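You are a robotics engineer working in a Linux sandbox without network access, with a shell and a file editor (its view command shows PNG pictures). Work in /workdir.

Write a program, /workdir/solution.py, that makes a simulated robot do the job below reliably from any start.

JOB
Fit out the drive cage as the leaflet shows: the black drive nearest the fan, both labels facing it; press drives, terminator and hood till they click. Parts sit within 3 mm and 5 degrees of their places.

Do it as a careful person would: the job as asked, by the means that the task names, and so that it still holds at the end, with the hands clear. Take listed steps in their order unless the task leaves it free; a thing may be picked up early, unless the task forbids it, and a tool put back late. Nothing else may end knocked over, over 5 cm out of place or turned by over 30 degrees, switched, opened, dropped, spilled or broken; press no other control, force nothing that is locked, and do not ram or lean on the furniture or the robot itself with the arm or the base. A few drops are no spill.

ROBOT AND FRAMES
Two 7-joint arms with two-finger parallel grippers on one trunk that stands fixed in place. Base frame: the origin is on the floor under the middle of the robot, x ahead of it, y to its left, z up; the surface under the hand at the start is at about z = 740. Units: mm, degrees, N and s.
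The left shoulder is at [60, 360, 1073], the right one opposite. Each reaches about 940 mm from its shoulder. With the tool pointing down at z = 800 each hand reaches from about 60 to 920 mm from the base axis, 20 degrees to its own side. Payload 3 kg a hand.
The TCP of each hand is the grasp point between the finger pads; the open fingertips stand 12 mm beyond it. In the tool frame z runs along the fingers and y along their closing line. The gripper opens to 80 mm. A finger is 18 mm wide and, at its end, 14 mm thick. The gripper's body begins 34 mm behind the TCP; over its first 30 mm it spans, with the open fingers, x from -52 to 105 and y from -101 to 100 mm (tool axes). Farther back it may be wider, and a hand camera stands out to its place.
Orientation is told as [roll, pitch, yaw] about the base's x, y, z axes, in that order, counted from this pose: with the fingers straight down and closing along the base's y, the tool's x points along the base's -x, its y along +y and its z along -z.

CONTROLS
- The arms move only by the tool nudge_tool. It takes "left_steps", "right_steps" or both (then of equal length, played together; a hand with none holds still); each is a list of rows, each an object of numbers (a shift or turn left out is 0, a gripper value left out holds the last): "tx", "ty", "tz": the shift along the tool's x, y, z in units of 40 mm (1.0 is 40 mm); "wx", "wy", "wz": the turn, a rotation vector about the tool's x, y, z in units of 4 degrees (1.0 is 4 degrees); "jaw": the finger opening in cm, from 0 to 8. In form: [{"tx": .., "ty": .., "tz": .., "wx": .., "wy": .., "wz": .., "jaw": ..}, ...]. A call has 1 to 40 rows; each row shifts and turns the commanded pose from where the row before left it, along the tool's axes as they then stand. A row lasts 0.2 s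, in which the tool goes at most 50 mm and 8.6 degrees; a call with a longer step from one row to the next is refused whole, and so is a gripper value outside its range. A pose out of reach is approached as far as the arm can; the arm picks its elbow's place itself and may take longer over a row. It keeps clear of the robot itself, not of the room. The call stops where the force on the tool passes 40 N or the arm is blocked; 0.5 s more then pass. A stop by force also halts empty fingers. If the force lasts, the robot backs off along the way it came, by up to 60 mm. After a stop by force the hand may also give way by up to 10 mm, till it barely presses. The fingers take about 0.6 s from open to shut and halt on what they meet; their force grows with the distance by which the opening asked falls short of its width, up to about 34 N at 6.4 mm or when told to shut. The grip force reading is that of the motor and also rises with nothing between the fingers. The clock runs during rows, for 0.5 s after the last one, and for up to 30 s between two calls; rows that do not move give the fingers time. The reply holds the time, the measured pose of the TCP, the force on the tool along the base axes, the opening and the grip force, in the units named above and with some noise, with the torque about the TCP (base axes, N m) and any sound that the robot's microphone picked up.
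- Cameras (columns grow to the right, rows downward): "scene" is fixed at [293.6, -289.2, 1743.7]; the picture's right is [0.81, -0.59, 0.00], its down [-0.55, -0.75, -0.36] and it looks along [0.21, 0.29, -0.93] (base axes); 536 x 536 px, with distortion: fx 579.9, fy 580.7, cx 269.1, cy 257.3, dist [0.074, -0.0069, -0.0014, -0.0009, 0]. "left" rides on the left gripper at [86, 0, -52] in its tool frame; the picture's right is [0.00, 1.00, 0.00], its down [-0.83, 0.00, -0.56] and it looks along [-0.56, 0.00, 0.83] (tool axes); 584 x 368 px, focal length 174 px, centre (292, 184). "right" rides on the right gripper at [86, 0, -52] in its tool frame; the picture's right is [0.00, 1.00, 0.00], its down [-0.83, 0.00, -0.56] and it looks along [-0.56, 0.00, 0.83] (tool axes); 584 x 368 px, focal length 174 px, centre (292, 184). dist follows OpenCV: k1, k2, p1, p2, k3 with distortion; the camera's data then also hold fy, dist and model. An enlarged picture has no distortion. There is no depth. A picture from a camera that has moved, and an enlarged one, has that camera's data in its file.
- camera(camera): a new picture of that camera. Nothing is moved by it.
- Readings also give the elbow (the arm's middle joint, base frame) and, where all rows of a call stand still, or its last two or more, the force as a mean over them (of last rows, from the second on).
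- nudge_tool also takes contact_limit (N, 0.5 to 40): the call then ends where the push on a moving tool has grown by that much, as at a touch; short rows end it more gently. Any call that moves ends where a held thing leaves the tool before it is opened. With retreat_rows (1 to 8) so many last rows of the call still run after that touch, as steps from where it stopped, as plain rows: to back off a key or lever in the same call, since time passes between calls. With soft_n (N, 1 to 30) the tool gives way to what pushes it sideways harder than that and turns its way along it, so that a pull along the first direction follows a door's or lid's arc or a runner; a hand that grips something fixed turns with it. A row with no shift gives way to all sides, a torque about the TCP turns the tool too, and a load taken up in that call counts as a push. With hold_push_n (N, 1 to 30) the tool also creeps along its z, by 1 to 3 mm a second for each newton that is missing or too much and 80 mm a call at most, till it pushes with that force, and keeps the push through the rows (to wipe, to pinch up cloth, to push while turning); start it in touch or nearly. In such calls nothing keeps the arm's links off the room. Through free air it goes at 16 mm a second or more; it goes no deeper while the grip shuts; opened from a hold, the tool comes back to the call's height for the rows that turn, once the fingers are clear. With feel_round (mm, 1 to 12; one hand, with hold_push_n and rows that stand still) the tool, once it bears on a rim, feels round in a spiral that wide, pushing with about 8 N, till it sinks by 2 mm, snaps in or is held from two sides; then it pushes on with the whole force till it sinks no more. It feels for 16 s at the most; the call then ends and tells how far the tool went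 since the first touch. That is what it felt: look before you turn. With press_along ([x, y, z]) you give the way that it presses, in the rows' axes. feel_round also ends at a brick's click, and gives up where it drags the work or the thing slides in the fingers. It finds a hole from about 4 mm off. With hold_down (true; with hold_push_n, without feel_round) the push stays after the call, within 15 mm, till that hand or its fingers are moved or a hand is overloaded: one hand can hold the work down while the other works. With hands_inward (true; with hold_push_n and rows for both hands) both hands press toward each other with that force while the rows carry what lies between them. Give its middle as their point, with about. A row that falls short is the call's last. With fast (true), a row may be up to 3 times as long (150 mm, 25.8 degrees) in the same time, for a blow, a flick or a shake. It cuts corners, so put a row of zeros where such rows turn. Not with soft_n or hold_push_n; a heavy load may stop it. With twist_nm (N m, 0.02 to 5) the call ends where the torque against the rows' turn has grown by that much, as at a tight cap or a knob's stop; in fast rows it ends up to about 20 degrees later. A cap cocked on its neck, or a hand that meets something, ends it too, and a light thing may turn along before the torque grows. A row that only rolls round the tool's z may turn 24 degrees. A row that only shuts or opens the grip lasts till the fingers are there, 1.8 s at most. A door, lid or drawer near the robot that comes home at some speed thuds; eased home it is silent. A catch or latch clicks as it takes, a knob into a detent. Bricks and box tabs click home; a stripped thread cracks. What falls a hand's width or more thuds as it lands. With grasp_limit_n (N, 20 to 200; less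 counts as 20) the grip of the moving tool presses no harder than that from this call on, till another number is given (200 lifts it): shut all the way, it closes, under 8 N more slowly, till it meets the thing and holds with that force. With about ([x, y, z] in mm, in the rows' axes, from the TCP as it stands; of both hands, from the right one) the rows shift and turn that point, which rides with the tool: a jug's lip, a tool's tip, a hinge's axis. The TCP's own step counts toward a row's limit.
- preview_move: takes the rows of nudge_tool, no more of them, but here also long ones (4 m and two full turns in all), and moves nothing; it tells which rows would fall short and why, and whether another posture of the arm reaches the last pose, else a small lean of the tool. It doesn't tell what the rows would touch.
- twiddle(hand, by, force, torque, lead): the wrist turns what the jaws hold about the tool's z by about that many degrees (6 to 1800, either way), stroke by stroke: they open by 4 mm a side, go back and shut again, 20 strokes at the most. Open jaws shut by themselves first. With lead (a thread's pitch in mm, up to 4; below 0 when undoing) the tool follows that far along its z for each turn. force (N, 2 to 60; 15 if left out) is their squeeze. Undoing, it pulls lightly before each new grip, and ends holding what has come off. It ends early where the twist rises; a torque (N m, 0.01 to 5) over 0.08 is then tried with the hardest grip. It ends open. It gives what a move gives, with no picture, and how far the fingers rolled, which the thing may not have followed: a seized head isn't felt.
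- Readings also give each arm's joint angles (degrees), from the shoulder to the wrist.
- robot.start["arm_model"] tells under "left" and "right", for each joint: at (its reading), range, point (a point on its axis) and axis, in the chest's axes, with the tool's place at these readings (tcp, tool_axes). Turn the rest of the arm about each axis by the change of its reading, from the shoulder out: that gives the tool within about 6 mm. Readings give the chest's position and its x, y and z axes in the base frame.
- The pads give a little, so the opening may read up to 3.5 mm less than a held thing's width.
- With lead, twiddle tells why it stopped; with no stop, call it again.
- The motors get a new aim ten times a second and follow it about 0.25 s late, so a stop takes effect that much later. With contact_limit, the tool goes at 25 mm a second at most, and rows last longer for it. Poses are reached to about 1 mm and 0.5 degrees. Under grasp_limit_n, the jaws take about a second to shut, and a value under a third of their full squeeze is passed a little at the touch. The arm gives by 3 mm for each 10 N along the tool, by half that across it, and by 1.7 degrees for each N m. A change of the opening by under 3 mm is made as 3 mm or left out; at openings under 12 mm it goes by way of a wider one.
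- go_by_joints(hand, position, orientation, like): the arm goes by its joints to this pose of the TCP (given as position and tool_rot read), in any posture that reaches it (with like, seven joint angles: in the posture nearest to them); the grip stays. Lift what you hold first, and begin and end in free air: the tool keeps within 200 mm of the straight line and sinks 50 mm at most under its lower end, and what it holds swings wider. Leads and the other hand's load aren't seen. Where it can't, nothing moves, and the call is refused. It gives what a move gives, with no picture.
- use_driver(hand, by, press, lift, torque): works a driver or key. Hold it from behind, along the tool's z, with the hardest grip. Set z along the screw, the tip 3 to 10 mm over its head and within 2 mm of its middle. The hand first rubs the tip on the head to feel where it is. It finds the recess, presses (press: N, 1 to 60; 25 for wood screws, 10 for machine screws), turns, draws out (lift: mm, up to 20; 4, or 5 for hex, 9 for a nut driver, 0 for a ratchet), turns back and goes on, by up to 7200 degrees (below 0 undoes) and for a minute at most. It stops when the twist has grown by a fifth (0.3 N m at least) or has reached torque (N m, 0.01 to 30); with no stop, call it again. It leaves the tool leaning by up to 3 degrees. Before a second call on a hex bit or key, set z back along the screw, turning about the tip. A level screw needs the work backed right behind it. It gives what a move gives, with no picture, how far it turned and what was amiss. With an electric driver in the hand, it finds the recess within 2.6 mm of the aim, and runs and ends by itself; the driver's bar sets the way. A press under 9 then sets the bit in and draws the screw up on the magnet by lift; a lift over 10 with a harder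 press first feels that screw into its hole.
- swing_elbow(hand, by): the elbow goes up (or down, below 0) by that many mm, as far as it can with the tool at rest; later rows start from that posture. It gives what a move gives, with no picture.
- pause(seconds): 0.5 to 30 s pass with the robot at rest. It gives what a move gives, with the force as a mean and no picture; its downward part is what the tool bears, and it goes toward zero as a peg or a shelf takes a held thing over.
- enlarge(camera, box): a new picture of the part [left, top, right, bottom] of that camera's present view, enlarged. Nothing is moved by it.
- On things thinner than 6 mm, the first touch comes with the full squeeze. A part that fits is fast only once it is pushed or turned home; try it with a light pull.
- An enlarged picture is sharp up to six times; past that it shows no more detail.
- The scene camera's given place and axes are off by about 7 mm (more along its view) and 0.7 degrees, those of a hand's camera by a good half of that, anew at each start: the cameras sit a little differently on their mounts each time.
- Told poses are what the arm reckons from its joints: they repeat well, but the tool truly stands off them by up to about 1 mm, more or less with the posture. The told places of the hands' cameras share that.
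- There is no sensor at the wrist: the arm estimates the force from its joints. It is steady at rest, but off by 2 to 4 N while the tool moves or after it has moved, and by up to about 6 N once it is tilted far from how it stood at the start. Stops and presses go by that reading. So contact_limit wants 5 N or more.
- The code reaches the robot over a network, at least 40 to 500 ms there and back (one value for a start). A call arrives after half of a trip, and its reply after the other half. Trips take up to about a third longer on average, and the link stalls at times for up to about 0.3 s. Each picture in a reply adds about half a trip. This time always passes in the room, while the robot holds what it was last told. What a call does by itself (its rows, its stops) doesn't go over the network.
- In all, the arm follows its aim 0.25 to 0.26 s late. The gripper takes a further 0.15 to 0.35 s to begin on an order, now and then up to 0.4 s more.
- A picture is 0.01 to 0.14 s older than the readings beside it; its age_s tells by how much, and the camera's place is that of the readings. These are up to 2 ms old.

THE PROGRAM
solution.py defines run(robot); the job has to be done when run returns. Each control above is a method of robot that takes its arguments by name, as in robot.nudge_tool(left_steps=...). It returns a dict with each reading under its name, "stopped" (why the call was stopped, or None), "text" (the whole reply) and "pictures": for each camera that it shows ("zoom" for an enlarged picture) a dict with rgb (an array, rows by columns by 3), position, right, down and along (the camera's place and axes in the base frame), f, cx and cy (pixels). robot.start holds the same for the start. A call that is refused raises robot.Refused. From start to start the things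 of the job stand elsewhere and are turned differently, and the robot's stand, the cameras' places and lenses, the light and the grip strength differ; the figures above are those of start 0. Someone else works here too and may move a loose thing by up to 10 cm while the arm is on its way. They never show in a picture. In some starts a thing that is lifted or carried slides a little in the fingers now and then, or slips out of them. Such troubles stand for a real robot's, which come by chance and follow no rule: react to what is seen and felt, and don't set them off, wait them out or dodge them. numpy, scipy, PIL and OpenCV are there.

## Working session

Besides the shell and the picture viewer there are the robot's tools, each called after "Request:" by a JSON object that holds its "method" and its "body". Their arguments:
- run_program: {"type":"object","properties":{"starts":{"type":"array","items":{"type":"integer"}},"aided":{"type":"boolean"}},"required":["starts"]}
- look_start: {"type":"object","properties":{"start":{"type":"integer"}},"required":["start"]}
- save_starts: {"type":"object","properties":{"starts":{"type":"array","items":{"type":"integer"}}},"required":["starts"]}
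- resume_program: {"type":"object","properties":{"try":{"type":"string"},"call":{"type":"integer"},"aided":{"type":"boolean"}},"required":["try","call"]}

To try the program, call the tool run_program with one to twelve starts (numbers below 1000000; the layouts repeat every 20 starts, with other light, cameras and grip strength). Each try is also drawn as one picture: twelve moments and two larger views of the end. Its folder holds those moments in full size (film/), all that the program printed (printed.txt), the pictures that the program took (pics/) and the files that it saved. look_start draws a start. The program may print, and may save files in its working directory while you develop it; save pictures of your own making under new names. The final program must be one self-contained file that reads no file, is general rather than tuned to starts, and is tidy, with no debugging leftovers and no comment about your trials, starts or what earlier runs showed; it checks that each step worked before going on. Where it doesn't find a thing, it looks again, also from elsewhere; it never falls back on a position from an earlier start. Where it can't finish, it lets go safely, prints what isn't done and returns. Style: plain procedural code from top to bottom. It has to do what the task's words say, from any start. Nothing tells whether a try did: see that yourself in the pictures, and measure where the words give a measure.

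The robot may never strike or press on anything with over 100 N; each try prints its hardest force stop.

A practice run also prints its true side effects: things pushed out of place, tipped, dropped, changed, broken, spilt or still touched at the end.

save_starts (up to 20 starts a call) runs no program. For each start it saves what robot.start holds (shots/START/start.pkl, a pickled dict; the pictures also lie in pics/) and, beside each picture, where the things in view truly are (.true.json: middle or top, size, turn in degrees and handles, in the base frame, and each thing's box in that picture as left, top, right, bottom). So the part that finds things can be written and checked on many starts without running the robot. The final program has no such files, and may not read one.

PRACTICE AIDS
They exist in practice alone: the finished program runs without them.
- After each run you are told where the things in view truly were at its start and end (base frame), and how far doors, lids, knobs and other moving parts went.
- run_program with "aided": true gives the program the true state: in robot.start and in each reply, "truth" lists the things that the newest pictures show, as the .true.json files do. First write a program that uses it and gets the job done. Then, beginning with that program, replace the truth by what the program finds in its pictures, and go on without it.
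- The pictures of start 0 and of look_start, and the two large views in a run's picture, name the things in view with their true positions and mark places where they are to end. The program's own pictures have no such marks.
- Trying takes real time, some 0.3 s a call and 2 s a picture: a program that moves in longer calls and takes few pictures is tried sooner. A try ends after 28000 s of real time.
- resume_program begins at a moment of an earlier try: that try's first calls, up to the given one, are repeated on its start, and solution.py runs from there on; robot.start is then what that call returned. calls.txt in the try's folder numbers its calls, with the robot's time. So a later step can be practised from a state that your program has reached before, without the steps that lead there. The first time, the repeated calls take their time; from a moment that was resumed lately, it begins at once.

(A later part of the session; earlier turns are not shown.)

```bash
cd /workdir && cat p4_plan.py
```

```text
# -------------------------------------------------------------------------------------------- looking

# The share of its edges that has to show for a thing to count as seen: anywhere, where it is expected, and at least.
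SURE, FAIR, FAINT = .5, .45, .42


def look(hand, points=None):
    """A picture from the hand's camera, enlarged to these points."""
    arm = ARMS[hand]
    zoom, middle = 1, arm["size"] / 2
    if points is not None:
        lens = dict(pose=tool(hand) @ arm["camera"] @ arm["mount"], f=arm["lens"]["f"],
                    centre=np.array([arm["lens"]["cx"], arm["lens"]["cy"]]))
        pixels = np.clip(project(lens, points), 0, arm["size"])
        zoom = np.clip((arm["size"] / (np.ptp(pixels, axis=0) + 16)).min(), 1, 5)
        middle = (pixels.min(0) + pixels.max(0)) / 2
    if zoom < 1.1:
        shot = call("camera", camera=hand)["pictures"][hand]
    else:
        half = arm["size"] / zoom / 2
        middle = np.clip(middle, half, arm["size"] - half)
        shot = call("enlarge", camera=hand, box=np.r_[middle - half, middle + half].tolist())["pictures"]["zoom"]
    fingers = solid(hand_blocks(max(NOW[hand + "_width"], 0), 2))
    picture = prepare(dict(shot, rgb=shot["rgb"] * arm["balance"]), camera_pose(shot) @ arm["mount"], [(fingers, tool(hand))])
    return dict(picture, clarity=arm["clarity"])


def scene_without(*names):
    """The shapes and poses of all other things, those in the hands too."""
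    held = {arm["held"]: tool(hand) @ arm["grip"] for hand, arm in ARMS.items() if arm["held"]}
    return [(shape_of(name), pose) for name, pose in {**WORLD, **held}.items() if name not in names]


def besides(name):
    return {other: pose for other, pose in WORLD.items() if other != name}


def riders(base):
    return [name for name in WORLD if BASE.get(name) == base]


def shift_base(base, pose):
    """Note a new pose of the cage or a holder; the parts on it go along."""
    for name in riders(base):
        WORLD[name] = standing(pose) @ inv(standing(WORLD[base])) @ WORLD[name]
    WORLD[base] = pose


def viewpoint(hand, target, span, yaw=0, pitch=0):
    """A tool pose above all things with the target `span` from the camera, clear of the fingers in the picture."""
    x, y, _ = target - ARMS[hand]["shoulder"]
    pose = frame(angles=(0, pitch, np.degrees(np.arctan2(y, x)) + yaw)) @ DOWN
    pose = frame(target - carry(pose, ARMS[hand]["camera"][:3, 3] + span * np.array([-.35, 0, .94]))) @ pose
    pose[1, 3] = max(pose[1, 3], NOW["wall"] + 150)
    return within_reach(hand, aloft(pose, load_of(hand)), 690)


def best_match(shape, guesses, picture, scene, spread):
    fits = [fit(shape, guess, [picture], scene, spread) for guess in guesses]
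    return max(fits, key=lambda result: result[1], default=(None, 0))


def refine(name, guess, picture, spreads, axes=None):
    """Fit a thing within ever wider doubts; a wider one counts only if it explains the picture clearly better."""
    fits = [fit(shape_of(name), guess, [picture], scene_without(name), spread, axes) for spread in spreads]
    return fits[np.argmax([share - .05 * rank for rank, (_, share) in enumerate(fits)])]


def cuts(name, pose):
    """How many edge points have to cut into the table or another thing if a part lies at about this pose."""
    shape, counts = shape_of(name), []
    near = [(other, place) for other, place in scene_without(name)
            if distance(other, carry(inv(place) @ pose, shape["points"][::5])).min() < 15]
    if any(other is shape and np.linalg.norm(carry(place - pose, middle_of(shape))) < 14 for other, place in near):
        return len(shape["points"])
    for shift in ((0, 0, 3), (2, 0, 3), (-2, 0, 3), (0, 2, 3), (0, -2, 3)):
        moved = frame(shift) @ pose
        counts.append((carry(moved, shape["points"])[:, 2] < TABLE - 3).sum())
        for other, place in near:
            counts[-1] += (distance(other, carry(inv(place) @ moved, shape["points"])) < -.3).sum()
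            counts[-1] += (distance(shape, carry(inv(moved) @ place, other["points"])) < -.3).sum()
        if counts[-1] < 4:
            break
    return min(counts)


def in_view(name, pose, picture):
    """Whether other things hide less than half of a part."""
    shown, whole = (edges_in(picture, shape_of(name), pose, scene)[4].sum() for scene in (scene_without(name), []))
    return shown > whole / 2


def discover(hand, base, around, load):
    """Find the cage or a holder, with this load of parts, round a spot, from one standpoint after another."""
    shape = joined([(SHAPES[base], np.eye(4))] + [(shape_of(name), place) for name, place in load.items()])
    for shift, yaw in (((0, 0), 0), ((-40, 120), -25), ((-40, -120), 25), ((80, 0), 0)):
        spot = np.r_[np.add(around[:2], shift), TABLE]
        travel(hand, viewpoint(hand, spot, 480, yaw), 80)
        scene, picture = scene_without(*WORLD), look(hand)
        pose, share = best_match(shape, search(shape, TABLE, picture, spot, 280, 6), picture, scene, (5, 5, 5, .6, .6, 2))
        if share > FAINT:
            pose, share = fit(shape, pose, [look(hand, carry(pose, shape["points"]))], scene, (3, 3, 3, .6, .6, 1))
            if share > SURE:
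                return standing(pose)
    raise Trouble(f"the {base} was not found")


def base_stands(base, picture):
    """Whether the cage or a holder shows about where it was; if so, its pose is brought up to date."""
    spread = (2.5, 2.5, .4, .15, .15, 1)
    pose, share = fit(SHAPES[base], standing(WORLD[base]), [picture], scene_without(base), spread)
    if share > FAIR:
        shift_base(base, pose)
    return share > FAIR


def find_again(hand, base):
    """Search for the cage or a holder that may have been moved; a loaded hand leaves the cage to the other one."""
    searcher = OTHER[hand] if ARMS[hand]["held"] and base == "cage" else hand
    load = {name: inv(WORLD[base]) @ WORLD[name] for name in riders(base)}
    pose = discover(searcher, base, WORLD[base][:3, 3], load)
    if gap_between(base, pose, WORLD[base]) > 4:
        shift_base(base, pose)


def check_part(hand, name):
    """Look at a part that is about to be taken, and note its pose; it has to be about where it was."""
    before = WORLD[name]
    picture = look(hand, outline(name, before))
    axes = frame(outline(name, before).mean(0))
    seen, share = refine(name, before, picture, [(2, 2, .05, .05, .05, 2), (4, 4, 2, 3, 3, 3)], axes)
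    if share > SURE:
        WORLD[name] = seen
    if gap_between(name, before, seen) > 8 if share > SURE else BASE[name]:
        BASE[name] = None
        raise Trouble(f"the {name} is not where it was")


def gap_between(name, first, second):
    return np.linalg.norm(outline(name, first) - outline(name, second), axis=1).max()


def calibrate(hand):
    """Find how the camera sits on the hand, by the cage as seen from several sides, and how clearly it shows edges."""
    cage, views, shares = WORLD["cage"], [], []
    for yaw, pitch in ((0, 15), (-55, 0), (-35, -30), (0, 0), (35, -30), (55, 0)):
        travel(hand, viewpoint(hand, carry(cage, (10, -20, 90)), 270, yaw, pitch))
        picture = look(hand, carry(cage, SHAPES["cage"]["points"]))
        seen, share = fit(SHAPES["cage"], cage, [picture], scene_without("cage"), (6, 6, 6, 1.5, 1.5, 1.5))
        if share > SURE:
            views.append((picture, seen))
            shares.append(share)
    if len(views) < 4:
        raise Trouble("the cage did not show from enough sides")
    marks = SHAPES["cage"]["points"][::150]

    def misses(x):
        place = cage @ twist(x[6:])
        pixels = [project(picture, carry(seen, marks))
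                  - project(dict(picture, pose=picture["pose"] @ twist(x[:6])), carry(place, marks))
                  for picture, seen in views]
        return np.r_[np.ravel(pixels) / 1.5, x[:6] / (4, 4, 6, .6, .6, .6), x[8:11] / (.1, .03, .03)]

    result = least_squares(misses, np.zeros(12), loss="soft_l1")
    NOW["residual"] = np.sqrt((result.fun[:-9].reshape(len(views), -1) ** 2).mean(1))
    if NOW["residual"].max() > 1.3:
        raise Trouble("the views of the cage do not agree")
    ARMS[hand]["mount"] = ARMS[hand]["mount"] @ twist(result.x[:6])
    ARMS[hand]["clarity"] = min(ARMS[hand]["clarity"] * np.mean(shares) / .7, 1)
    WORLD["cage"] = standing(cage @ twist(result.x[6:]))


def take_stock(hand, holder, around):
    """Find a holder and its parts."""
    stock = STOCK[holder]
    WORLD[holder] = discover(hand, holder, around, {name: place for name, place in stock.items() if name != "hood"})
    for name, place in stock.items():
        WORLD[name], BASE[name] = WORLD[holder] @ place, holder
    travel(hand, viewpoint(hand, carry(WORLD[holder], (0, 0, 70)), 340))
    picture = look(hand, np.concatenate([outline(name, WORLD[name]) for name in (holder, *stock)]))
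    for name in stock:
        seen, share = fit(shape_of(name), WORLD[name], [picture], scene_without(name), (2, 2, .05, .05, .05, 2))
        if share < FAINT:
            seek(name)
        else:
            WORLD[name] = seen


def ranked(name, guesses, pictures, doubt):
    """The fitted guesses with their ratings, best first; poses that are hidden, float or cut into things rate low."""
    shape, scene, results = shape_of(name), scene_without(name), []
    spread = np.repeat((1, 150 / np.linalg.norm(shape["high"] - shape["low"])), 3) * doubt
    for guess in guesses:
        pose, share = fit(shape, guess, pictures, scene, spread)
        shown = sorted(edges_in(picture, shape, pose, scene)[4].sum() / len(shape["points"]) for picture in pictures)
        amiss = min(cuts(name, pose), 60) / 300 + .2 * (cuts(name, raised(pose, -12)) == 0)
        if any((np.abs(outline(name, pose) - outline(name, seat)) < (3, 3, 15)).all() for seat in HINTS.get(name, ())[1:]):
            amiss = 0
        results.append((pose, share * min(np.sqrt(shown[-1] * shown[-2:][0]) / .06, 1) - amiss))
    return sorted(results, key=lambda result: -result[1])


def resting(name, angles, picture, around, count):
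    """Likely poses of a part that rests on the table or a plate, turned by these angles from upright."""
    rest = frame(angles=angles) @ frame(-middle_of(shape_of(name)))
    shape = joined([(shape_of(name), rest)])
    poses = (pose @ rest for pose in search(shape, TABLE + 6 - shape["low"][2], picture, around, 200, 12 * count))
    return list(itertools.islice((pose for pose in poses if cuts(name, pose) < 4 and in_view(name, pose, picture)), count))


def view(target, half, span, yaw, pitch):
    """A picture of the room round a target, from the hand on its side."""
    hand = "left" if target[1] > WORLD["cage"][1, 3] else "right"
    travel(hand, viewpoint(hand, target, span, yaw, pitch), 80)
    return look(hand, target + np.multiply(half, list(itertools.product((-1, 1), repeat=3))))


def inspect(name, pose):
    """Look closely, from three sides, at where a part seems to lie; tells whether it does, and notes its pose."""
    shape, box = shape_of(name), outline(name, pose)
    pictures = [view(box.mean(0), np.ptp(box, axis=0) / 2 + 10, 250, *side) for side in ((0, 20), (-75, -5), (75, -5))]
    pose = ranked(name, [pose] + locate(shape, pictures, scene_without(name), box.mean(0), 50, 2), pictures, 4)[0][0]
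    flips = [frame(middle_of(shape), angles) @ frame(-middle_of(shape)) for angles in np.r_[[(0, 0, 0)], 180 * np.eye(3)]]
    pose, rating = ranked(name, [pose @ flip for flip in flips], pictures, 2.5)[0]
    if rating > FAINT:
        WORLD[name], HINTS[name] = pose, []
    return rating > FAINT


def last_seen(name):
    return (HINTS.get(name) or [WORLD[name]])[0]


def seek(name):
    """Search for a part round its last place, or below where it slipped out, from more and more sides."""
    hints, pictures, tried = [*HINTS.get(name, ()), WORLD[name]], [], []
    spot = np.r_[hints[0][:2, 3], TABLE + 30]
    for standpoints in ([(0, 0, 0)], [(0, -65, 0), (0, 65, 0)], [(200, 0, 10), (-200, 0, 10), (0, 0, 35)]):
        for aside, yaw, pitch in standpoints:
            pictures.append(view(spot + (0, aside, 0), (200, 200, 30), 400, yaw, pitch))
        guesses = hints + resting(name, (0, 0, 0), pictures[-1], spot, 8)
        if len(pictures) > 1:
            guesses += locate(shape_of(name), pictures, scene_without(name), spot, 400, 5)
            for angles in ((90, 0, 0), (-90, 0, 0), (0, 90, 0), (0, -90, 0)):
                guesses += resting(name, angles, pictures[-3], spot, 2)
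        for pose, rating in ranked(name, guesses, pictures, 4.5)[:len(standpoints)]:
            middle = outline(name, pose).mean(0)
            if rating > (.3 if len(pictures) > 1 else SURE) and all(np.linalg.norm(middle - old) > 12 for old in tried):
                if inspect(name, pose):
                    return
                tried.append(middle)
    raise Trouble(f"the {name} was not found")


# ------------------------------------------------------------------------------------------- planning

# The usual ways to take each kind of part: the middle of its top, how far below that the fingertips may reach,
# and for each way the yaw of the hand, the width between the pads and a penalty.
HANDLES = {
    "rail": ((-2, 0, 146), 17, ((90, 4, 0), (0, 26.8, 2))),
    "silver drive": ((0, 0, 147), 18, ((0, 26, 0),)),
    "black drive": ((0, 0, 147), 18, ((0, 26, 0),)),
    "fan": ((0, 0, 102), 19, ((90, 29.4, 0),)),
    "filter": ((0, 0, 102), 19, ((90, 29.6, 0),)),
    "terminator": ((0, 0, 30), 22, ((0, 47.4, 0), (90, 16, 0))),
    "hood": ((0, 0, 54), 17, ((0, 11.7, 0), (90, 56.7, 1))),
}
LEDGES = {"fan": [frame((55, y, 9.6)) for y in (-13, -75)],  # where the rail holder can keep a part for the other hand
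          "terminator": [frame((x, -50.3, 33.4), (0, 0, yaw)) for x in (52, 66) for yaw in (90, -90)]}
PLAY = 12  # how much wider than a part the fingers stand beside it
PAD = np.array(list(itertools.product(np.linspace(-6.5, 6.5, 4), [0], np.linspace(-3.5, 9.5, 4))))  # its safe middle
WHOLE_PAD = np.array(list(itertools.product(np.linspace(-10, 10, 7), [0], np.linspace(-10, 15, 8))))

# A hold is a way to take a part: the tool's pose on the part as the fingers shut, and once the part has turned to
# lie flat between the pads; the opening before and the width after; how much deeper the fingers may feel; a penalty.
HOLD = np.dtype([("before", float, (4, 4)), ("after", float, (4, 4)), ("opening", int), ("width", float),
                 ("deeper", float), ("penalty", float)])


def usual_holds(name):
    top, depth, ways = HANDLES[kind(name)]
    holds = []
    for (yaw, width, penalty), flip, pitch in itertools.product(ways, (0, 180), range(-40, 16, 5)):
        lean = np.radians(abs(pitch))
        pose = frame(np.add(top, (0, 0, 12 * np.cos(lean) + 9 * np.sin(lean) - depth)), (0, pitch, yaw + flip)) @ DOWN
        holds.append((pose, pose, round(width + PLAY), width, 0, penalty + (max(pitch, 0) / 14) ** 2))
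    return np.array(holds, HOLD)


def faces_between(shape, axes, points):
    """Where lines through the points, along one of the shape's axes, first and last meet it within the jaws' reach."""
    points, reach = points[:, :, None], 33 * axes[:, None, None]
    met = ((points + reach > shape["lows"]) & (points - reach < shape["highs"])).all(3)
    return (np.where(met, (axes @ shape["lows"].T)[:, None], 1e3).min(2),
            np.where(met, (axes @ shape["highs"].T)[:, None], -1e3).max(2))


def chance_holds(name, place, count=20000):
    """Holds for a part that has fallen, drawn by lot: from any side, on any two opposite faces, square or askew."""
    shape, holds = shape_of(name), np.zeros(count, HOLD)
    closing = np.r_[np.eye(3), -np.eye(3)][LOT.integers(6, size=count)]
    along = unit(np.cross(closing, LOT.normal(size=(count, 3))))
    at = middle_of(shape) + ((shape["high"] - shape["low"]) / 2 + 10) * (2 * LOT.beta(.7, .7, (count, 3)) - 1)
    skew = LOT.uniform(-1, 1, (count, 3)) * (20, 0, 32) * (LOT.random((count, 3)) < .5)
    holds["after"], holds["deeper"] = np.eye(4), 3
    holds["after"][:, :3] = np.stack([np.cross(closing, along), closing, along, at], 2)
    holds["before"] = holds["after"]
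    holds["before"][:, :3, :3] = holds["after"][:, :3, :3] @ Rotation.from_rotvec(skew, degrees=True).as_matrix()
    holds["penalty"] = 2 + ((skew / 12) ** 2).sum(1) + np.linalg.norm(at - middle_of(shape), axis=1) / 50
    holds["opening"] = PLAY + .6 * np.linalg.norm(skew, axis=1)
    return roomy(name, place, centred(shape, holds[np.isfinite(leaning(place @ holds["before"]))]))


def centred(shape, holds):
    """The holds at which both pads find a face, each shifted to midway between these faces and rated by them."""
    axes = np.abs(holds["after"][:, :3, 1])
    first, last = faces_between(shape, axes, carry(holds["after"], WHOLE_PAD))
    width, middle = last.max(1) - first.min(1), (last.max(1) + first.min(1)) / 2
    for pose in ("before", "after"):
        holds[pose][:, :3, 3] += axes * (middle[:, None] - holds[pose][:, :3, 3])
    holds["width"], holds["opening"] = width, 2 * np.round((width + holds["opening"]) / 2)
    aside = (holds["before"] - holds["after"])[:, None, :3, 1] * width[:, None, None] / 2
    ends = [faces_between(shape, axes, carry(holds["before"], PAD) + side * aside) for side in (-1, 1)]
    touch = np.min([(np.abs(last - first - width[:, None]) < 1).sum(1) for first, last in ends], 0)
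    foot = inv(holds["after"] @ ARMS["left"]["camera"])[:, :3, 3]
    holds["penalty"] += 6 / np.sqrt(np.maximum(touch, 1)) + 3 * (np.abs(foot[:, 1]) > .85 * foot[:, 2])
    return holds[(touch > 0) & (width > 2.5) & (holds["opening"] <= 80)]


def roomy(name, place, holds):
    """A quick sieve: the holds at which neither the shutting fingers nor the palm plainly run into something."""
    corners = np.array([(x, y, 13) for x in (-10, 10) for y in (-15, -.01, .01, 15)])
    tips = carry(holds["before"], corners + holds["opening"][:, None, None] * np.sign(corners) * (0, .5, 0))
    free = carry(place, tips)[..., 2].min(1) > TABLE
    for shape, pose in [(shape_of(name), place)] + scene_without(name):
        points = carry(inv(place) @ pose, shape["points"])
        gaps = distance(shape_of(name), points)
        if gaps.min() < 110:
            some = points[LOT.choice(len(points), 400, p=unit((gaps + 15) ** -1) ** 2)]
            x, y, z = np.moveaxis(carry(inv(holds["before"][free]), some), 2, 0)
            beside = np.abs(y) - holds["opening"][free, None] / 2
            palm = (np.abs(x) < 28) & (np.abs(y) < 105) & (z < -32)
            fingers = ((np.abs(x) < 9.5) & (z < 12.5) & (beside < np.clip(9.5 - .8 * z, 15, 29.5))
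                       & (beside > (0 if pose is place else -PLAY / 2)))
            inside = distance(shape, carry(inv(pose) @ place, tips[free].reshape(-1, 3))).reshape(-1, 8) < 0
            free[free] = ~((palm | fingers).any(1) | inside.any(1))
    return holds[free]


def leaning(poses):
    lean = np.degrees(np.arccos(np.clip(-poses[:, 2, 2], -1, 1)))
    return np.where(lean < 66, lean / 30 + (lean / 35) ** 2, np.inf)


def strain(hand, poses):
    """How awkward each pose is for the arm; infinite where the arm cannot take it."""
    side, (_, wrist, span, (roll, bend, turn)) = ARMS[hand]["side"], posture(hand, poses)
    x, y, _ = (poses[:, :3, 3] - ARMS[hand]["shoulder"]).T
    upright = wrap(45 + side * (heading(poses @ DOWN) - np.degrees(np.arctan2(y, x))))
    spare = 164 - np.maximum(abs(upright), abs(upright + wrap(turn + 45 - upright)))
    apart = np.minimum(side * poses[:, 1, 3], side * wrist[:, 1]) - side * parking(OTHER[hand])[1, 3]
    able = (300 < span) & (span < 706) & (spare > 14) & (apart > 260) & (roll < 95) & (bend > 8)
    excess = np.maximum([(span - 660) / 30, (45 - spare) / 20, (roll - bend) / 25], 0)
    return np.where(able, (excess ** 2).sum(0), np.inf)


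def effort(hand, name, place, tools):
    """How awkward it is to hold a part at a place, and above it, with the tool at each of these poses on it."""
    high = raised(place, ceiling() - outline(name, place)[:, 2].min())
    return leaning(place @ tools) + np.maximum(strain(hand, place @ tools), strain(hand, high @ tools))


def way_out(pose):
    """The steepest direction in which open fingers can leave what lies between them."""
    return unit((0, 0, 1) - pose[:3, 1] * pose[2, 1])


def is_free(hand, name, place, on_part, opening, way=(0, 10, 25)):
    """Whether the open hand has room round a part at this place, and at these distances on its way there."""
    poses = (raised(place @ on_part, by, way_out(place @ on_part)) for by in way)
    return all(clearance(hand, pose, opening, WORLD | {name: place}) > 1.2 for pose in poses)


def room_round(name, pose):
    """The least gap between a part at this pose and the other things."""
    shape = shape_of(name)
    return min(min(distance(other, carry(inv(place) @ pose, shape["points"][::3])).min(),
                   distance(shape, carry(inv(pose) @ place, other["points"][::2])).min())
               for other, place in scene_without(name))


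def way_up(name, way):
    """The direction in which to lift a part: straight up, unless a loose part comes clearer at a slant."""
    place, others = WORLD[name], besides(name)

    def room(up):
        path = [raised(place, by, up) for by in (2, 4, 7, 12, 25, 45)]
        return sum(min(room_round(name, pose), clearance(way["hand"], pose @ way["after"], way["opening"], others), 1)
                   for pose in path + [raised(path[-1], 30), raised(path[-1], 80)])

    slants = [frame(angles=(0, tilt, yaw))[:3, 2] for tilt in (15, 35, 70) for yaw in range(0, 360, 45)]
    slants += [place[:3, 2]] * int(place[2, 2] > .7)
    return max([np.array([0, 0, 1.])] + ([] if BASE[name] else slants), key=room)


def plans(name, start, goals, fallen=False):
    """For each goal to which one hand can bring a part, the easiest way to do so; the easiest goals come first."""
    holds = usual_holds(name)
    for _ in range(40 * fallen):
        if len(holds) < 1500:
            holds = np.r_[holds, chance_holds(name, start)]
    costs = np.reshape([effort(hand, name, goal, holds["after"]) for hand in ARMS for goal in goals], (2, -1, len(holds)))
    costs += [[effort(hand, name, start, holds["before"]) + holds["penalty"]] for hand in ARMS]
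    places = [raised(goal, 7 * (outline(name, goal)[:, 2].min() < TABLE + 1)) for goal in goals]  # fingers may land first
    for _ in range(600 if goals else 0):
        side, goal, index = np.unravel_index(costs.argmin(), costs.shape)
        hand, hold = list(ARMS)[side], holds[index]
        if costs.min() == np.inf:
            return
        if not (is_free(hand, name, start, hold["before"], hold["opening"], (0, 10, 25, 45, 70))
                and clearance(hand, start @ hold["before"], round(hold["width"]), besides(name)) > .5):
            costs[side, :, index] = np.inf
        elif not is_free(hand, name, places[goal], hold["after"], round(hold["width"] + PLAY)):
            costs[side, goal, index] = np.inf
        else:
            yield dict(zip(HOLD.names, hold), hand=hand, goal=goal, cost=costs.min())
            costs[:, goal] = np.inf


def cost_of(name, start, goal):
    return next(plans(name, start, [goal]), dict(cost=100))["cost"]


def pockets(name):
    """The free pockets and ledges of the holders that can take a part, each as the holder and a seat on it."""
    own = [(holder, seat @ frame(angles=(0, 0, yaw))) for holder, stock in STOCK.items() for other, seat in stock.items()
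           for yaw in (0, 180) if kind(other) == kind(name)]
    spots = own + [("rail holder", seat) for seat in LEDGES.get(name, ())]
    return [(holder, seat) for holder, seat in spots if cuts(name, WORLD[holder] @ seat) < 4]


def work_area():
    """The lowest and the highest x and y of the part of the table that both hands may use."""
    return (NOW["back"] - 310, NOW["wall"] + 120), (NOW["back"] - 90, WORLD["rail holder"][1, 3] + 290)


def clearings(name, rests, room):
    """Places on the bare table, with this much room, for a part that is turned from upright by one of these angles."""
    spots = []
    for (x, y), angles in zip(LOT.uniform(*work_area(), (1000, 2)), itertools.cycle(rests)):
        pose = frame((x, y, 0), (0, 0, LOT.uniform(0, 360))) @ frame(angles=angles) @ frame(-middle_of(shape_of(name)))
        pose = raised(pose, TABLE - outline(name, pose)[:, 2].min())
        points = carry(pose, shape_of(name)["points"][::5])
        if all(distance(shape, carry(inv(place), points)).min() > room for shape, place in scene_without(name)):
            spots.append((None, pose))
    return spots[:80]


def route(name, start, goal, stages):
    """The cost of an easy way to a goal, with at most one stop of each stage, the last stage first; its first leg."""
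    for way in plans(name, start, [pose_of(goal[0]) @ goal[1]]):
        return way["cost"], way, goal
    for stage, fallen in [(0, False)] * bool(stages) + [(stage, True) for stage, stops in enumerate(stages) if stops]:
        places = [pose_of(base) @ seat for base, seat in stages[stage]]
        options = ((way["cost"] + route(name, places[way["goal"]], goal, stages[:stage])[0], way, stages[stage][way["goal"]])
                   for way in itertools.islice(plans(name, start, places, fallen), 15))
        options = list(itertools.islice((option for option in options if option[0] < np.inf), 5))
        if options:
            return min(options, key=lambda option: option[0])
    return np.inf, None, None


def drags(name):
    """Ways to draw one end of a part to more room: the hand, its pose with the fingertips on that end, the shift."""
    place, shape = WORLD[name], shape_of(name)
    middle, handle = carry(place, [middle_of(shape), HANDLES[kind(name)][0]])
    points, _, normals = skin(shape)
    starts = LOT.choice(carry(place, points + middle_of(shape))[normals @ place[2, :3] > .5], 5000)
    shifts = np.c_[np.clip(starts[:, :2] + LOT.normal(0, 70, (5000, 2)), *work_area()), starts[:, 2]] - starts
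    above = starts + shifts + (0, 0, 60)
    room = np.min([distance(other, carry(inv(pose), above)) for other, pose in scene_without(name)], 0)
    costs = np.linalg.norm(shifts, axis=1) / 6 + np.linalg.norm(starts - handle, axis=1) / 2 - np.minimum(room, 160)
    for start, shift in zip(starts[costs.argsort()], shifts[costs.argsort()]):
        leads = unit(start - middle) @ unit(shift) > .2 and 45 < np.linalg.norm(shift) < 200
        if leads and all(cuts(name, frame(shift * part + (0, 0, 4)) @ place) < 10 for part in (.2, .4, .6)):
            steps = [*np.outer(np.linspace(0, 1, 6), shift), (0, 0, 50)]
            for lean, hand in itertools.product(range(36), ARMS):
                tips = frame(start + (0, 0, lean / 4), LOT.uniform(-1, 1, 3) * (lean, lean, 180)) @ DOWN
                pose = tips @ frame((0, 0, -12))
                path = np.array([frame(step) @ pose for step in steps] + [aloft(pose)])
                if strain(hand, path).max() < 3 and all(clearance(hand, at, 0, besides(name)) > 1.2 for at in path):
                    yield hand, pose, shift
```

```bash
cd /workdir && cat p5_job.py; cat debug.py; cat st.py rk.py ed.py
```

```text
# ------------------------------------------------------------------------------------------------ job

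RAILS = [f"rail {number}" for number in (1, 2, 3, 4)]
RAIL_SEATS = [frame((x, y, 20), (0, 0, 180 * (x > 0))) for x in (-51.1, 51.1) for y in (-25, 25)]
SEATS = {"silver drive": frame((0, 25, 20)), "black drive": frame((0, -25, 20)), "fan": frame((0, -67.45, 44.7)),
         "filter": frame((0, -86.8, 44.7)), "terminator": frame((108.2, -87, 23.4)), "hood": frame((0, 0, 136.8))}
RISE = {"rail": 125, "silver drive": 146, "black drive": 146, "fan": 101, "filter": 101, "terminator": 7, "hood": 31}
CLICKS = ("silver drive", "black drive", "terminator", "hood")


def rise(name, base):
    """How far above its seat a part is clear of the seat's mouth."""
    return RISE[kind(name)] if base == "cage" else min(RISE[kind(name)], 38)


def hover(name, way, gap):
    """The tool's pose at this distance before it takes a part."""
    return raised(WORLD[name] @ way["before"], gap, way_out(WORLD[name] @ way["before"]))


def approach(name, way):
    """Bring open fingers round a part, looking at it on the way."""
    hand, home, up = way["hand"], BASE[name], way_out(WORLD[name] @ way["before"])
    travel(hand, hover(name, way, 45), way["opening"])
    if home and not base_stands(home, look(hand, outline(home, WORLD[home]))):
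        find_again(hand, home)
        raise Trouble(f"the {home} has moved")
    if tool(hand)[2, 3] > hover(name, way, 45)[2, 3] + 20:
        check_part(hand, name)
        descend(hand, hover(name, way, 45))
    check_part(hand, name)
    move(hand, hover(name, way, 26))
    settle(hand, hover(name, way, 26), (0, 0, 0))
    if creep(hand, -26 - way["deeper"], 8, up) or way["deeper"]:
        if (tool(hand) - hover(name, way, 0))[:3, 3] @ up > 3:
            raise Trouble(f"the fingers met something beside the {name}")
        move(hand, raised(tool(hand), 1.3, up))


def pick(name, way, goal):
    """Take a part and lift it a little."""
    approach(name, way)
    hand, grasp, up = way["hand"], hover(name, way, 0), way_up(name, way)
    grip = twist(untwist(inv(tool(hand)) @ grasp) * (1, 0, 1, 0, 1, 0)) @ inv(way["after"])
    width = jaws(hand, 0)
    if not max(way["width"] - 4.5, 1.5) < width < way["opening"] - PLAY + 3:
        jaws(hand, way["opening"])
        raise Trouble(f"the fingers missed the {name}")
    ARMS[hand].update(held=name, grip=grip, taken=grip, width=min(width, way["width"]), goal=goal,
                      origin=inv(pose_of(BASE[name])) @ WORLD.pop(name))
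    if creep(hand, 45, 15, up):
        creep(hand, (grasp - tool(hand))[:3, 3] @ up, 15, up)
        release(hand, BASE[name])
        if name in CLICKS and gap_between(name, WORLD[name], WORLD["cage"] @ SEATS[name]) < 3:
            CLICKED.add(name)
        raise Trouble(f"the {name} does not come free")


def measure(hand, base, seat):
    """Find the held part and the thing that is to take it in one picture; tells whether that thing has stayed."""
    arm = ARMS[hand]
    name, part = arm["held"], tool(hand) @ arm["taken"]
    mouth = outline(name, WORLD[base] @ seat if base else part)
    picture = look(hand, np.r_[outline(name, part), mouth + (25, 25, 0), mouth - (25, 25, 0)])
    axes = frame(tool(hand)[:3, 3], (0, 0, heading(tool(hand))))
    spreads = [(.8, 1.2, .5, .3, .5, .5), (.8, 1.2, 8, .3, .5, .5), (3, 1.2, 6, .3, 4, .5)]
    if not BASE[name]:
        spreads = [(1.5, 1.2, 1.5, .7, 1.5, .7), (3, 1.5, 6, 3, 4, 4), (5, 3, 6, 8, 8, 12)]
    seen, share = refine(name, part, picture, spreads, axes)
    if share < FAIR:
        raise Trouble(f"the {name} does not show in the hand")
    arm["grip"] = inv(tool(hand)) @ seen
    if gap_between(name, seen, part) > 4:
        arm["taken"] = arm["grip"]
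    in_sight = (np.abs(project(picture, mouth[::2]) / picture["size"] - .5) < .5).all(1).any()
    return not (base and in_sight) or base_stands(base, picture)


def align(hand, base, seat):
    """Bring the held part to just above the mouth of its seat."""
    arm = ARMS[hand]
    name, over = arm["held"], raised(seat, rise(arm["held"], base) + 6)
    searched = False
    for _ in range(6):
        if not measure(hand, base, seat) and not searched:
            find_again(hand, base)
            searched = True
            travel(hand, pose_of(base) @ over @ inv(arm["grip"]))
            continue
        goal = pose_of(base) @ over @ inv(arm["grip"])
        if posture(hand, goal)[2] > 712:
            raise Trouble(f"the {name}'s place is out of reach")
        miss = np.linalg.norm(((goal - tool(hand)) @ arm["grip"])[:3, 3])
        if tool(hand)[2, 3] > goal[2, 3] + 4:
            descend(hand, goal)
        elif np.abs(untwist(inv(goal) @ tool(hand))[3:]).max() > .6 or miss > 4:
            move(hand, goal)
        settle(hand, goal, arm["grip"][:3, 3])
        if miss < 3:
            return
    raise Trouble(f"the {name} could not be lined up")


def height_left(hand, base, seat):
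    return (tool(hand) @ ARMS[hand]["grip"] - pose_of(base) @ seat)[2, 3]


def sink(hand, base, seat):
    """Lower the held part as far as it goes; once it is in the mouth, a light catch gets another push."""
    for limit in (7, 8, 11):
        touched = creep(hand, -height_left(hand, base, seat) - 9, limit)
        if not touched or not 7 < height_left(hand, base, seat) < rise(ARMS[hand]["held"], base) - 22:
            break
    return height_left(hand, base, seat) if touched else np.inf


def press(hand, clicks, rest):
    """Press the held part straight down, harder and harder, and ease off again; tells whether it has clicked."""
    for force in (13, 18, 22, 26, 29, 32, 34, 34, 34):
        if NOW["clicks"] == clicks:
            bear(hand, rest + (0, 0, force))
    if NOW["clicks"] > clicks:
        CLICKED.add(ARMS[hand]["held"])
    for force in (18, 4, 2):
        bear(hand, rest + (0, 0, force))
    return NOW["clicks"] > clicks


def insert(hand, base, seat):
    """Put the held part into its seat, trying again a little aside where it catches."""
    arm, clicks = ARMS[hand], NOW["clicks"]
    name = arm["held"]
    latches = name in CLICKS and base == "cage"
    travel(hand, pose_of(base) @ seat @ inv(arm["grip"]))
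    for offset in ((0, 0), (0, 0), (1, 0), (-1, 0), (0, 1), (0, -1)):
        align(hand, base, seat @ frame((*offset, 0)))
        top, rest = arm["aim"], np.array(NOW[hand + "_force"])
        height = sink(hand, base, seat)
        if height < 9 and press(hand, clicks, rest) if latches else height < (3.5 if base else 15):
            if not base:
                bear(hand, rest + (0, 0, 1.5))
            return
        if creep(hand, top[2, 3] - arm["aim"][2, 3], 14) and latches and height_left(hand, base, seat) < 2:
            CLICKED.add(name)
            return
    raise Trouble(f"the {name} does not go home")


def release(hand, base):
    arm = ARMS[hand]
    name, arm["held"] = arm["held"], None
    WORLD[name], BASE[name] = tool(hand) @ arm["grip"], base
    jaws(hand, NOW[hand + "_width"] + PLAY)
    upright = abs(WORLD[name][2, 2]) > .75
    move(hand, raised(arm["aim"], 45) if upright else raised(arm["aim"], -60, arm["aim"][:3, 2]), 10)


def seated(hand, name, seat):
    """Whether a part that has been let go is seen in its seat, from here or from a second standpoint."""
    for yaw in (None, -30, 30):
        top = outline(name, WORLD["cage"] @ seat)[1::2]
        if yaw is not None:
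            travel(hand, viewpoint(hand, top.mean(0), 200, yaw))
        picture = look(hand, np.r_[top + (30, 30, 10), top - (30, 30, 40)])
        if not base_stands("cage", picture):
            find_again(hand, "cage")
            continue
        place = WORLD["cage"] @ seat
        seen, share = refine(name, place, picture, [(.5, .5, .7, .2, .2, .7), (1.5, 1.5, 5, 1, 1, 2)])
        if share > FAIR and gap_between(name, seen, place) < 3:
            WORLD[name], BASE[name] = standing(WORLD["cage"]) @ seat, "cage"
            return True
    return False


def dropped_in(name, seat):
    """Whether a part that was lost above its seat has come to sit in it."""
    place = WORLD["cage"] @ seat
    hand = min(ARMS, key=lambda hand: np.linalg.norm((tool(hand) - place)[:3, 3]))
    above = np.linalg.norm((last_seen(name) - place)[:2, 3]) < 12
    return above and seated(hand, name, seat)


def put_back(hand):
    """Return the held part to where it was taken from, or at least set it down there."""
    arm = ARMS[hand]
    base = "cage" if arm["held"] in CLICKED else BASE[arm["held"]]
    if arm["held"] not in CLICKED:
        try:
            insert(hand, base, arm["origin"])
        except Trouble:
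            if not arm["held"]:
                return
            travel(hand, pose_of(base) @ arm["origin"] @ inv(arm["grip"]))
            creep(hand, -height_left(hand, base, arm["origin"]) - 25, 7)
    release(hand, base)


def next_leg(name, goal):
    """The next way and stop for a part: the goal, else a pocket, else the table, standing or first lying on it."""
    _, way, stop = route(name, WORLD[name], goal, [pockets(name)])
    if not way:
        stands = clearings(name, [(0, 0, 0)], 35) if shape_of(name)["high"][2] < 120 else []  # tall parts would topple
        beds = [clearings(name, [rest, -rest], 55) for rest in np.array([(0, 90, 0), (90, 0, 0)])]
        _, way, stop = route(name, WORLD[name], goal, [pockets(name), stands, *beds])
    return way, stop


def drag(name):
    """Draw a loose part that no hand can take out into the open, with the shut fingertips pressed on it."""
    hand, pose, shift = next(drags(name) if not BASE[name] else iter(()), (None, None, None))
    if not hand:
        raise Trouble(f"no arm can bring the {name} to its place")
    travel(hand, pose, 0)
    descend(hand, raised(pose, 12))
    creep(hand, -24, 6)
    follow(hand, line(hand, ARMS[hand]["aim"], frame(shift) @ ARMS[hand]["aim"], 4), hold_push_n=6, soft_n=10)
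    ARMS[hand]["aim"] = tool(hand)
    WORLD[name] = frame((tool(hand) - pose)[:3, 3] * (1, 1, 0)) @ WORLD[name]
    move(hand, raised(tool(hand), 45), 10)


def install(name, seat):
    """Bring a part to its seat in the cage, in one leg or several."""
    for _ in range(6):
        if name in CLICKED:
            WORLD[name], BASE[name] = WORLD["cage"] @ seat, "cage"
            return
        if not BASE[name]:
            if name not in CLICKS and dropped_in(name, seat):
                return
            seek(name)
        if name == "hood":
            seat = min((seat, seat @ HALF_TURN), key=lambda pose: cost_of(name, WORLD[name], WORLD["cage"] @ pose))
        way, target = next_leg(name, ("cage", seat))
        if not way:
            drag(name)
            raise Trouble(f"the {name} lay where no hand could take it")
        base, stop = target
        pick(name, way, pose_of(base) @ stop)
        insert(way["hand"], base, stop)
        release(way["hand"], base)
        WORLD[name] = pose_of(base) @ stop
        if base == "cage" and (seated(way["hand"], name, seat) or name in CLICKED):
            return
        if base == "cage":
            BASE[name] = None
            break
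    raise Trouble(f"the {name} does not sit in its place")


def survey(hand, holder):
    """Find the cage, calibrate the hand's camera on it, and find the holder on that side."""
    WORLD["cage"] = discover(hand, "cage", (650, 0), {})
    calibrate(hand)
    take_stock(hand, holder, WORLD["cage"][:2, 3] + (-20, 280 * ARMS[hand]["side"]))
    if hand == "right":
        NOW["wall"] = WORLD[holder][1, 3] - 340
    else:
        NOW["back"] = max(np.mean([WORLD[holder][0, 3] for holder in STOCK]) + 200,
                          outline("cage", WORLD["cage"])[:, 0].max() + 40)  # the leaflet leans back from this x


def empty_hands():
    for hand, arm in ARMS.items():
        if arm["held"]:
            put_back(hand)


def attempt(step, *arguments):
    """Do a step and tell whether it worked; after a trouble, the hands are emptied."""
    try:
        step(*arguments)
        return True
    except Trouble as trouble:
        print(f"Trouble: {trouble}.")
    empty_hands()
    return False


def fit_out(to_do):
    """Install the listed parts in their order and strike them off; a troublesome rail waits for the other rails."""
    for hand, arm in ARMS.items():
        move(hand, raised(arm["aim"], max(parking(hand)[2, 3] - arm["aim"][2, 3], 0)))
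    for hand, holder in (("right", "drive holder"), ("left", "rail holder")):
        if not any(attempt(survey, hand, holder) for _ in range(4)):
            return
    costs = np.array([[cost_of(name, WORLD[name], WORLD["cage"] @ seat) for seat in RAIL_SEATS] for name in RAILS])
    seats = {RAILS[i]: RAIL_SEATS[j] for i, j in zip(*linear_sum_assignment((costs + 1) ** 2))} | SEATS
    troubles = dict.fromkeys(to_do, 0)
    while to_do and max(troubles.values()) < 10:
        name = min((name for name in to_do if kind(name) == kind(to_do[0])), key=lambda name: troubles[name] // 2)
        if attempt(install, name, seats[name]):
            to_do.remove(name)
        else:
            troubles[name] += 1


def run(robot):
    wake(robot)
    to_do = RAILS + list(SEATS)
    for step in (lambda: fit_out(to_do), empty_hands, lambda: park("left"), lambda: park("right")):
        try:
            step()
        except Trouble as trouble:
            print(f"Trouble: {trouble}.")
    print(f"Not done: {', '.join(to_do)}." if to_do else "The cage is fitted out.")


# ================================================================== DEBUG HOOKS (dev builds only)
import builtins, os, pickle, sys, time, traceback, copy
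DBG = dict(n=0, calls=0, log=open("log.txt", "w"), fits=[], t0=time.time(), pics={}, mute=0)
np.set_printoptions(precision=2, suppress=True, linewidth=200)
def L(*a):
    builtins.print(f"[{DBG['calls']:3d} {NOW.get('time', 0):5.0f}]", *a, file=DBG["log"], flush=True)
_call, _fit, _look, _run = call, fit, look, run
def call(control, **k):
    try: r = _call(control, **k)
    except Trouble as e:
        DBG["calls"] += 1; L("REFUSED", e); raise
    DBG["calls"] += 1
    if control == "nudge_tool":
        h = "left" if "left_steps" in k else "right"
        extra = {x: r[x] for x in r if not x.startswith(("left", "right", "chest", "head", "stop")) and x not in ("time", "text", "pictures", "truth")}
        st = r["stopped"] or ""
        st = "TOUCH" if "as much as was asked" in st else "!!" + st[:260] if st else ""
        if st or extra or "hold_push_n" in k:
            L("  nudge", h, len(k[h + "_steps"]), k.get("contact_limit", "push%s" % k["hold_push_n"] if "hold_push_n" in k else ""), "F", r[h + "_force"], "w", r[h + "_width"], "z", r[h + "_position"][2], st, extra or "")
    return r
def look(hand, points=None):
    p = _look(hand, points); DBG["n"] += 1; p["n"] = DBG["n"]
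    DBG["pics"][p["n"]] = {k: v for k, v in p.items() if k not in ("slopes", "screen", "tint", "faint", "rgb")} | dict(rgb=cv2.imencode(".png", np.clip(p["rgb"], 0, 255).round().astype(np.uint8))[1], tool=tool(hand), width=NOW[hand + "_width"], hand=hand, truth=NOW.get("truth"), mount=ARMS[hand]["mount"])
    return p
def _name(shape):
    return next((k for k, s in SHAPES.items() if s is shape), "set")
def fit(shape, guess, pictures, scene, spread, axes=None):
    pose, share = _fit(shape, guess, pictures, scene, spread, axes)
    ax = axes if axes is not None else guess @ frame((shape["low"] + shape["high"]) / 2)
    who = sys._getframe(1).f_code.co_name
    if who == 'refine': who = sys._getframe(2).f_code.co_name
    if not DBG["mute"]:
        L(f"  fit#{len(DBG['fits'])} {who} {_name(shape)} pic{pictures[0].get('n')} f={pictures[0]['f']:.0f} share={share:.2f} d=", untwist(inv(ax) @ pose @ inv(guess) @ ax))
        DBG["fits"].append(dict(name=_name(shape), guess=guess, pose=pose, share=share, pics=[p.get("n") for p in pictures], scene=[(_name(s), p) for s, p in scene], spread=spread, axes=axes, who=who))
    return pose, share
def _trace(fname, show=lambda *a, **k: "", after=None, mute=0):
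    f = globals()[fname]
    def g(*a, **k):
        if show is not None: L(fname, show(*a, **k))
        DBG["mute"] += mute
        try: r = f(*a, **k)
        except Trouble as e:
            L("TROUBLE in", fname, e); raise
        finally: DBG["mute"] -= mute
        if after: L(" ", fname, "->", after(r, *a, **k))
        return r
    globals()[fname] = g
def _st(p): return np.r_[p[:3, 3], Rotation.from_matrix(p[:3, :3]).as_euler("xyz", degrees=True)]
exec(open("/workdir/hooks.py").read())
def run(robot):
    try:
        if os.path.exists("/workdir/RESUME"):
            globals()["robot"] = robot; exec(open("/workdir/RESUME").read(), globals())
        else:
            _run(robot)
    except Exception:
        L(traceback.format_exc()); print(traceback.format_exc()[-400:])
    finally:
        pickle.dump(dict(pics=DBG["pics"], fits=DBG["fits"]), open("dbg.pkl", "wb"))
        L("end real", round(time.time() - DBG["t0"]), "clicks", NOW.get("clicks"), "MB", __import__("resource").getrusage(0).ru_maxrss // 1024)
        print("real s", round(time.time() - DBG["t0"]), "pics", DBG["n"], "clicks", NOW.get("clicks"))
from tp4 import *
import glob,re
np.set_printoptions(precision=1,suppress=True,linewidth=200)
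def state(run,call):
    d=glob.glob(f'/workdir/runs/{run}*')[0];setup(int(d.split('start')[1])%20)
    S=pickle.load(open(f'{d}/state_{call}.pkl','rb'))
    for k in('ARMS','WORLD','BASE','HINTS'): globals()[k].clear();globals()[k].update(S[k])
    NOW.update(S['keep'])
from st import *
import ov,sys
def pics(run,a,b):
    D=ov.load(run);d=glob.glob(f'/workdir/runs/{run}*')[0]
    C=[l.split() for l in open(d+'/calls.txt')];C=[int(c[0]) for c in C if c[-1] in('camera','enlarge')]
    return [ov.pic(D,i+1) for i,c in enumerate(C) if a<c<=b]
def parts(name,guess,P,doubt=2.5):
    shape,scene=shape_of(name),scene_without(name)
    spread = np.repeat((1, 150 / np.linalg.norm(shape["high"] - shape["low"])), 3) * doubt
    pose,share=fit(shape,guess,P,scene,spread)
    shown=[edges_in(p,shape,pose,scene)[4].sum() for p in P]
    return pose,dict(share=round(share,2),shown=np.round(shown,1),n=len(shape['points']),cuts=cuts(name,pose),below=cuts(name,raised(pose,-12)),d=untwist(inv(guess)@pose))
if __name__=='__main__':
    np.set_printoptions(precision=2)
    state('029_start99',73);P=pics('029_start99',73,94);print(len(P))
    for k in (1,3,6): print(parts('rail 1',HINTS['rail 1'][1],P[:k])[1])
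    state('029_start98',196);n=[k for k in HINTS][-1];P=pics('029_start98',196,240);print(len(P),n)
    for k in (1,3,6): print(parts(n,HINTS[n][1],P[:k])[1])
def sub(f,a,b):
    s=open(f).read(); assert s.count(a)==1,(f,s.count(a),a[:70]); open(f,'w').write(s.replace(a,b))
def setdef(f,name,text):
    import re
    s=open(f).read(); m=re.search(r'^def '+name+r'\(.*?(?=\n\n\n|\n\n[^\s]|\Z)',s,re.S|re.M); assert m,name
    open(f,'w').write(s[:m.start()]+text.strip('\n')+s[m.end():]+('\n' if m.end()==len(s) else ''))
```

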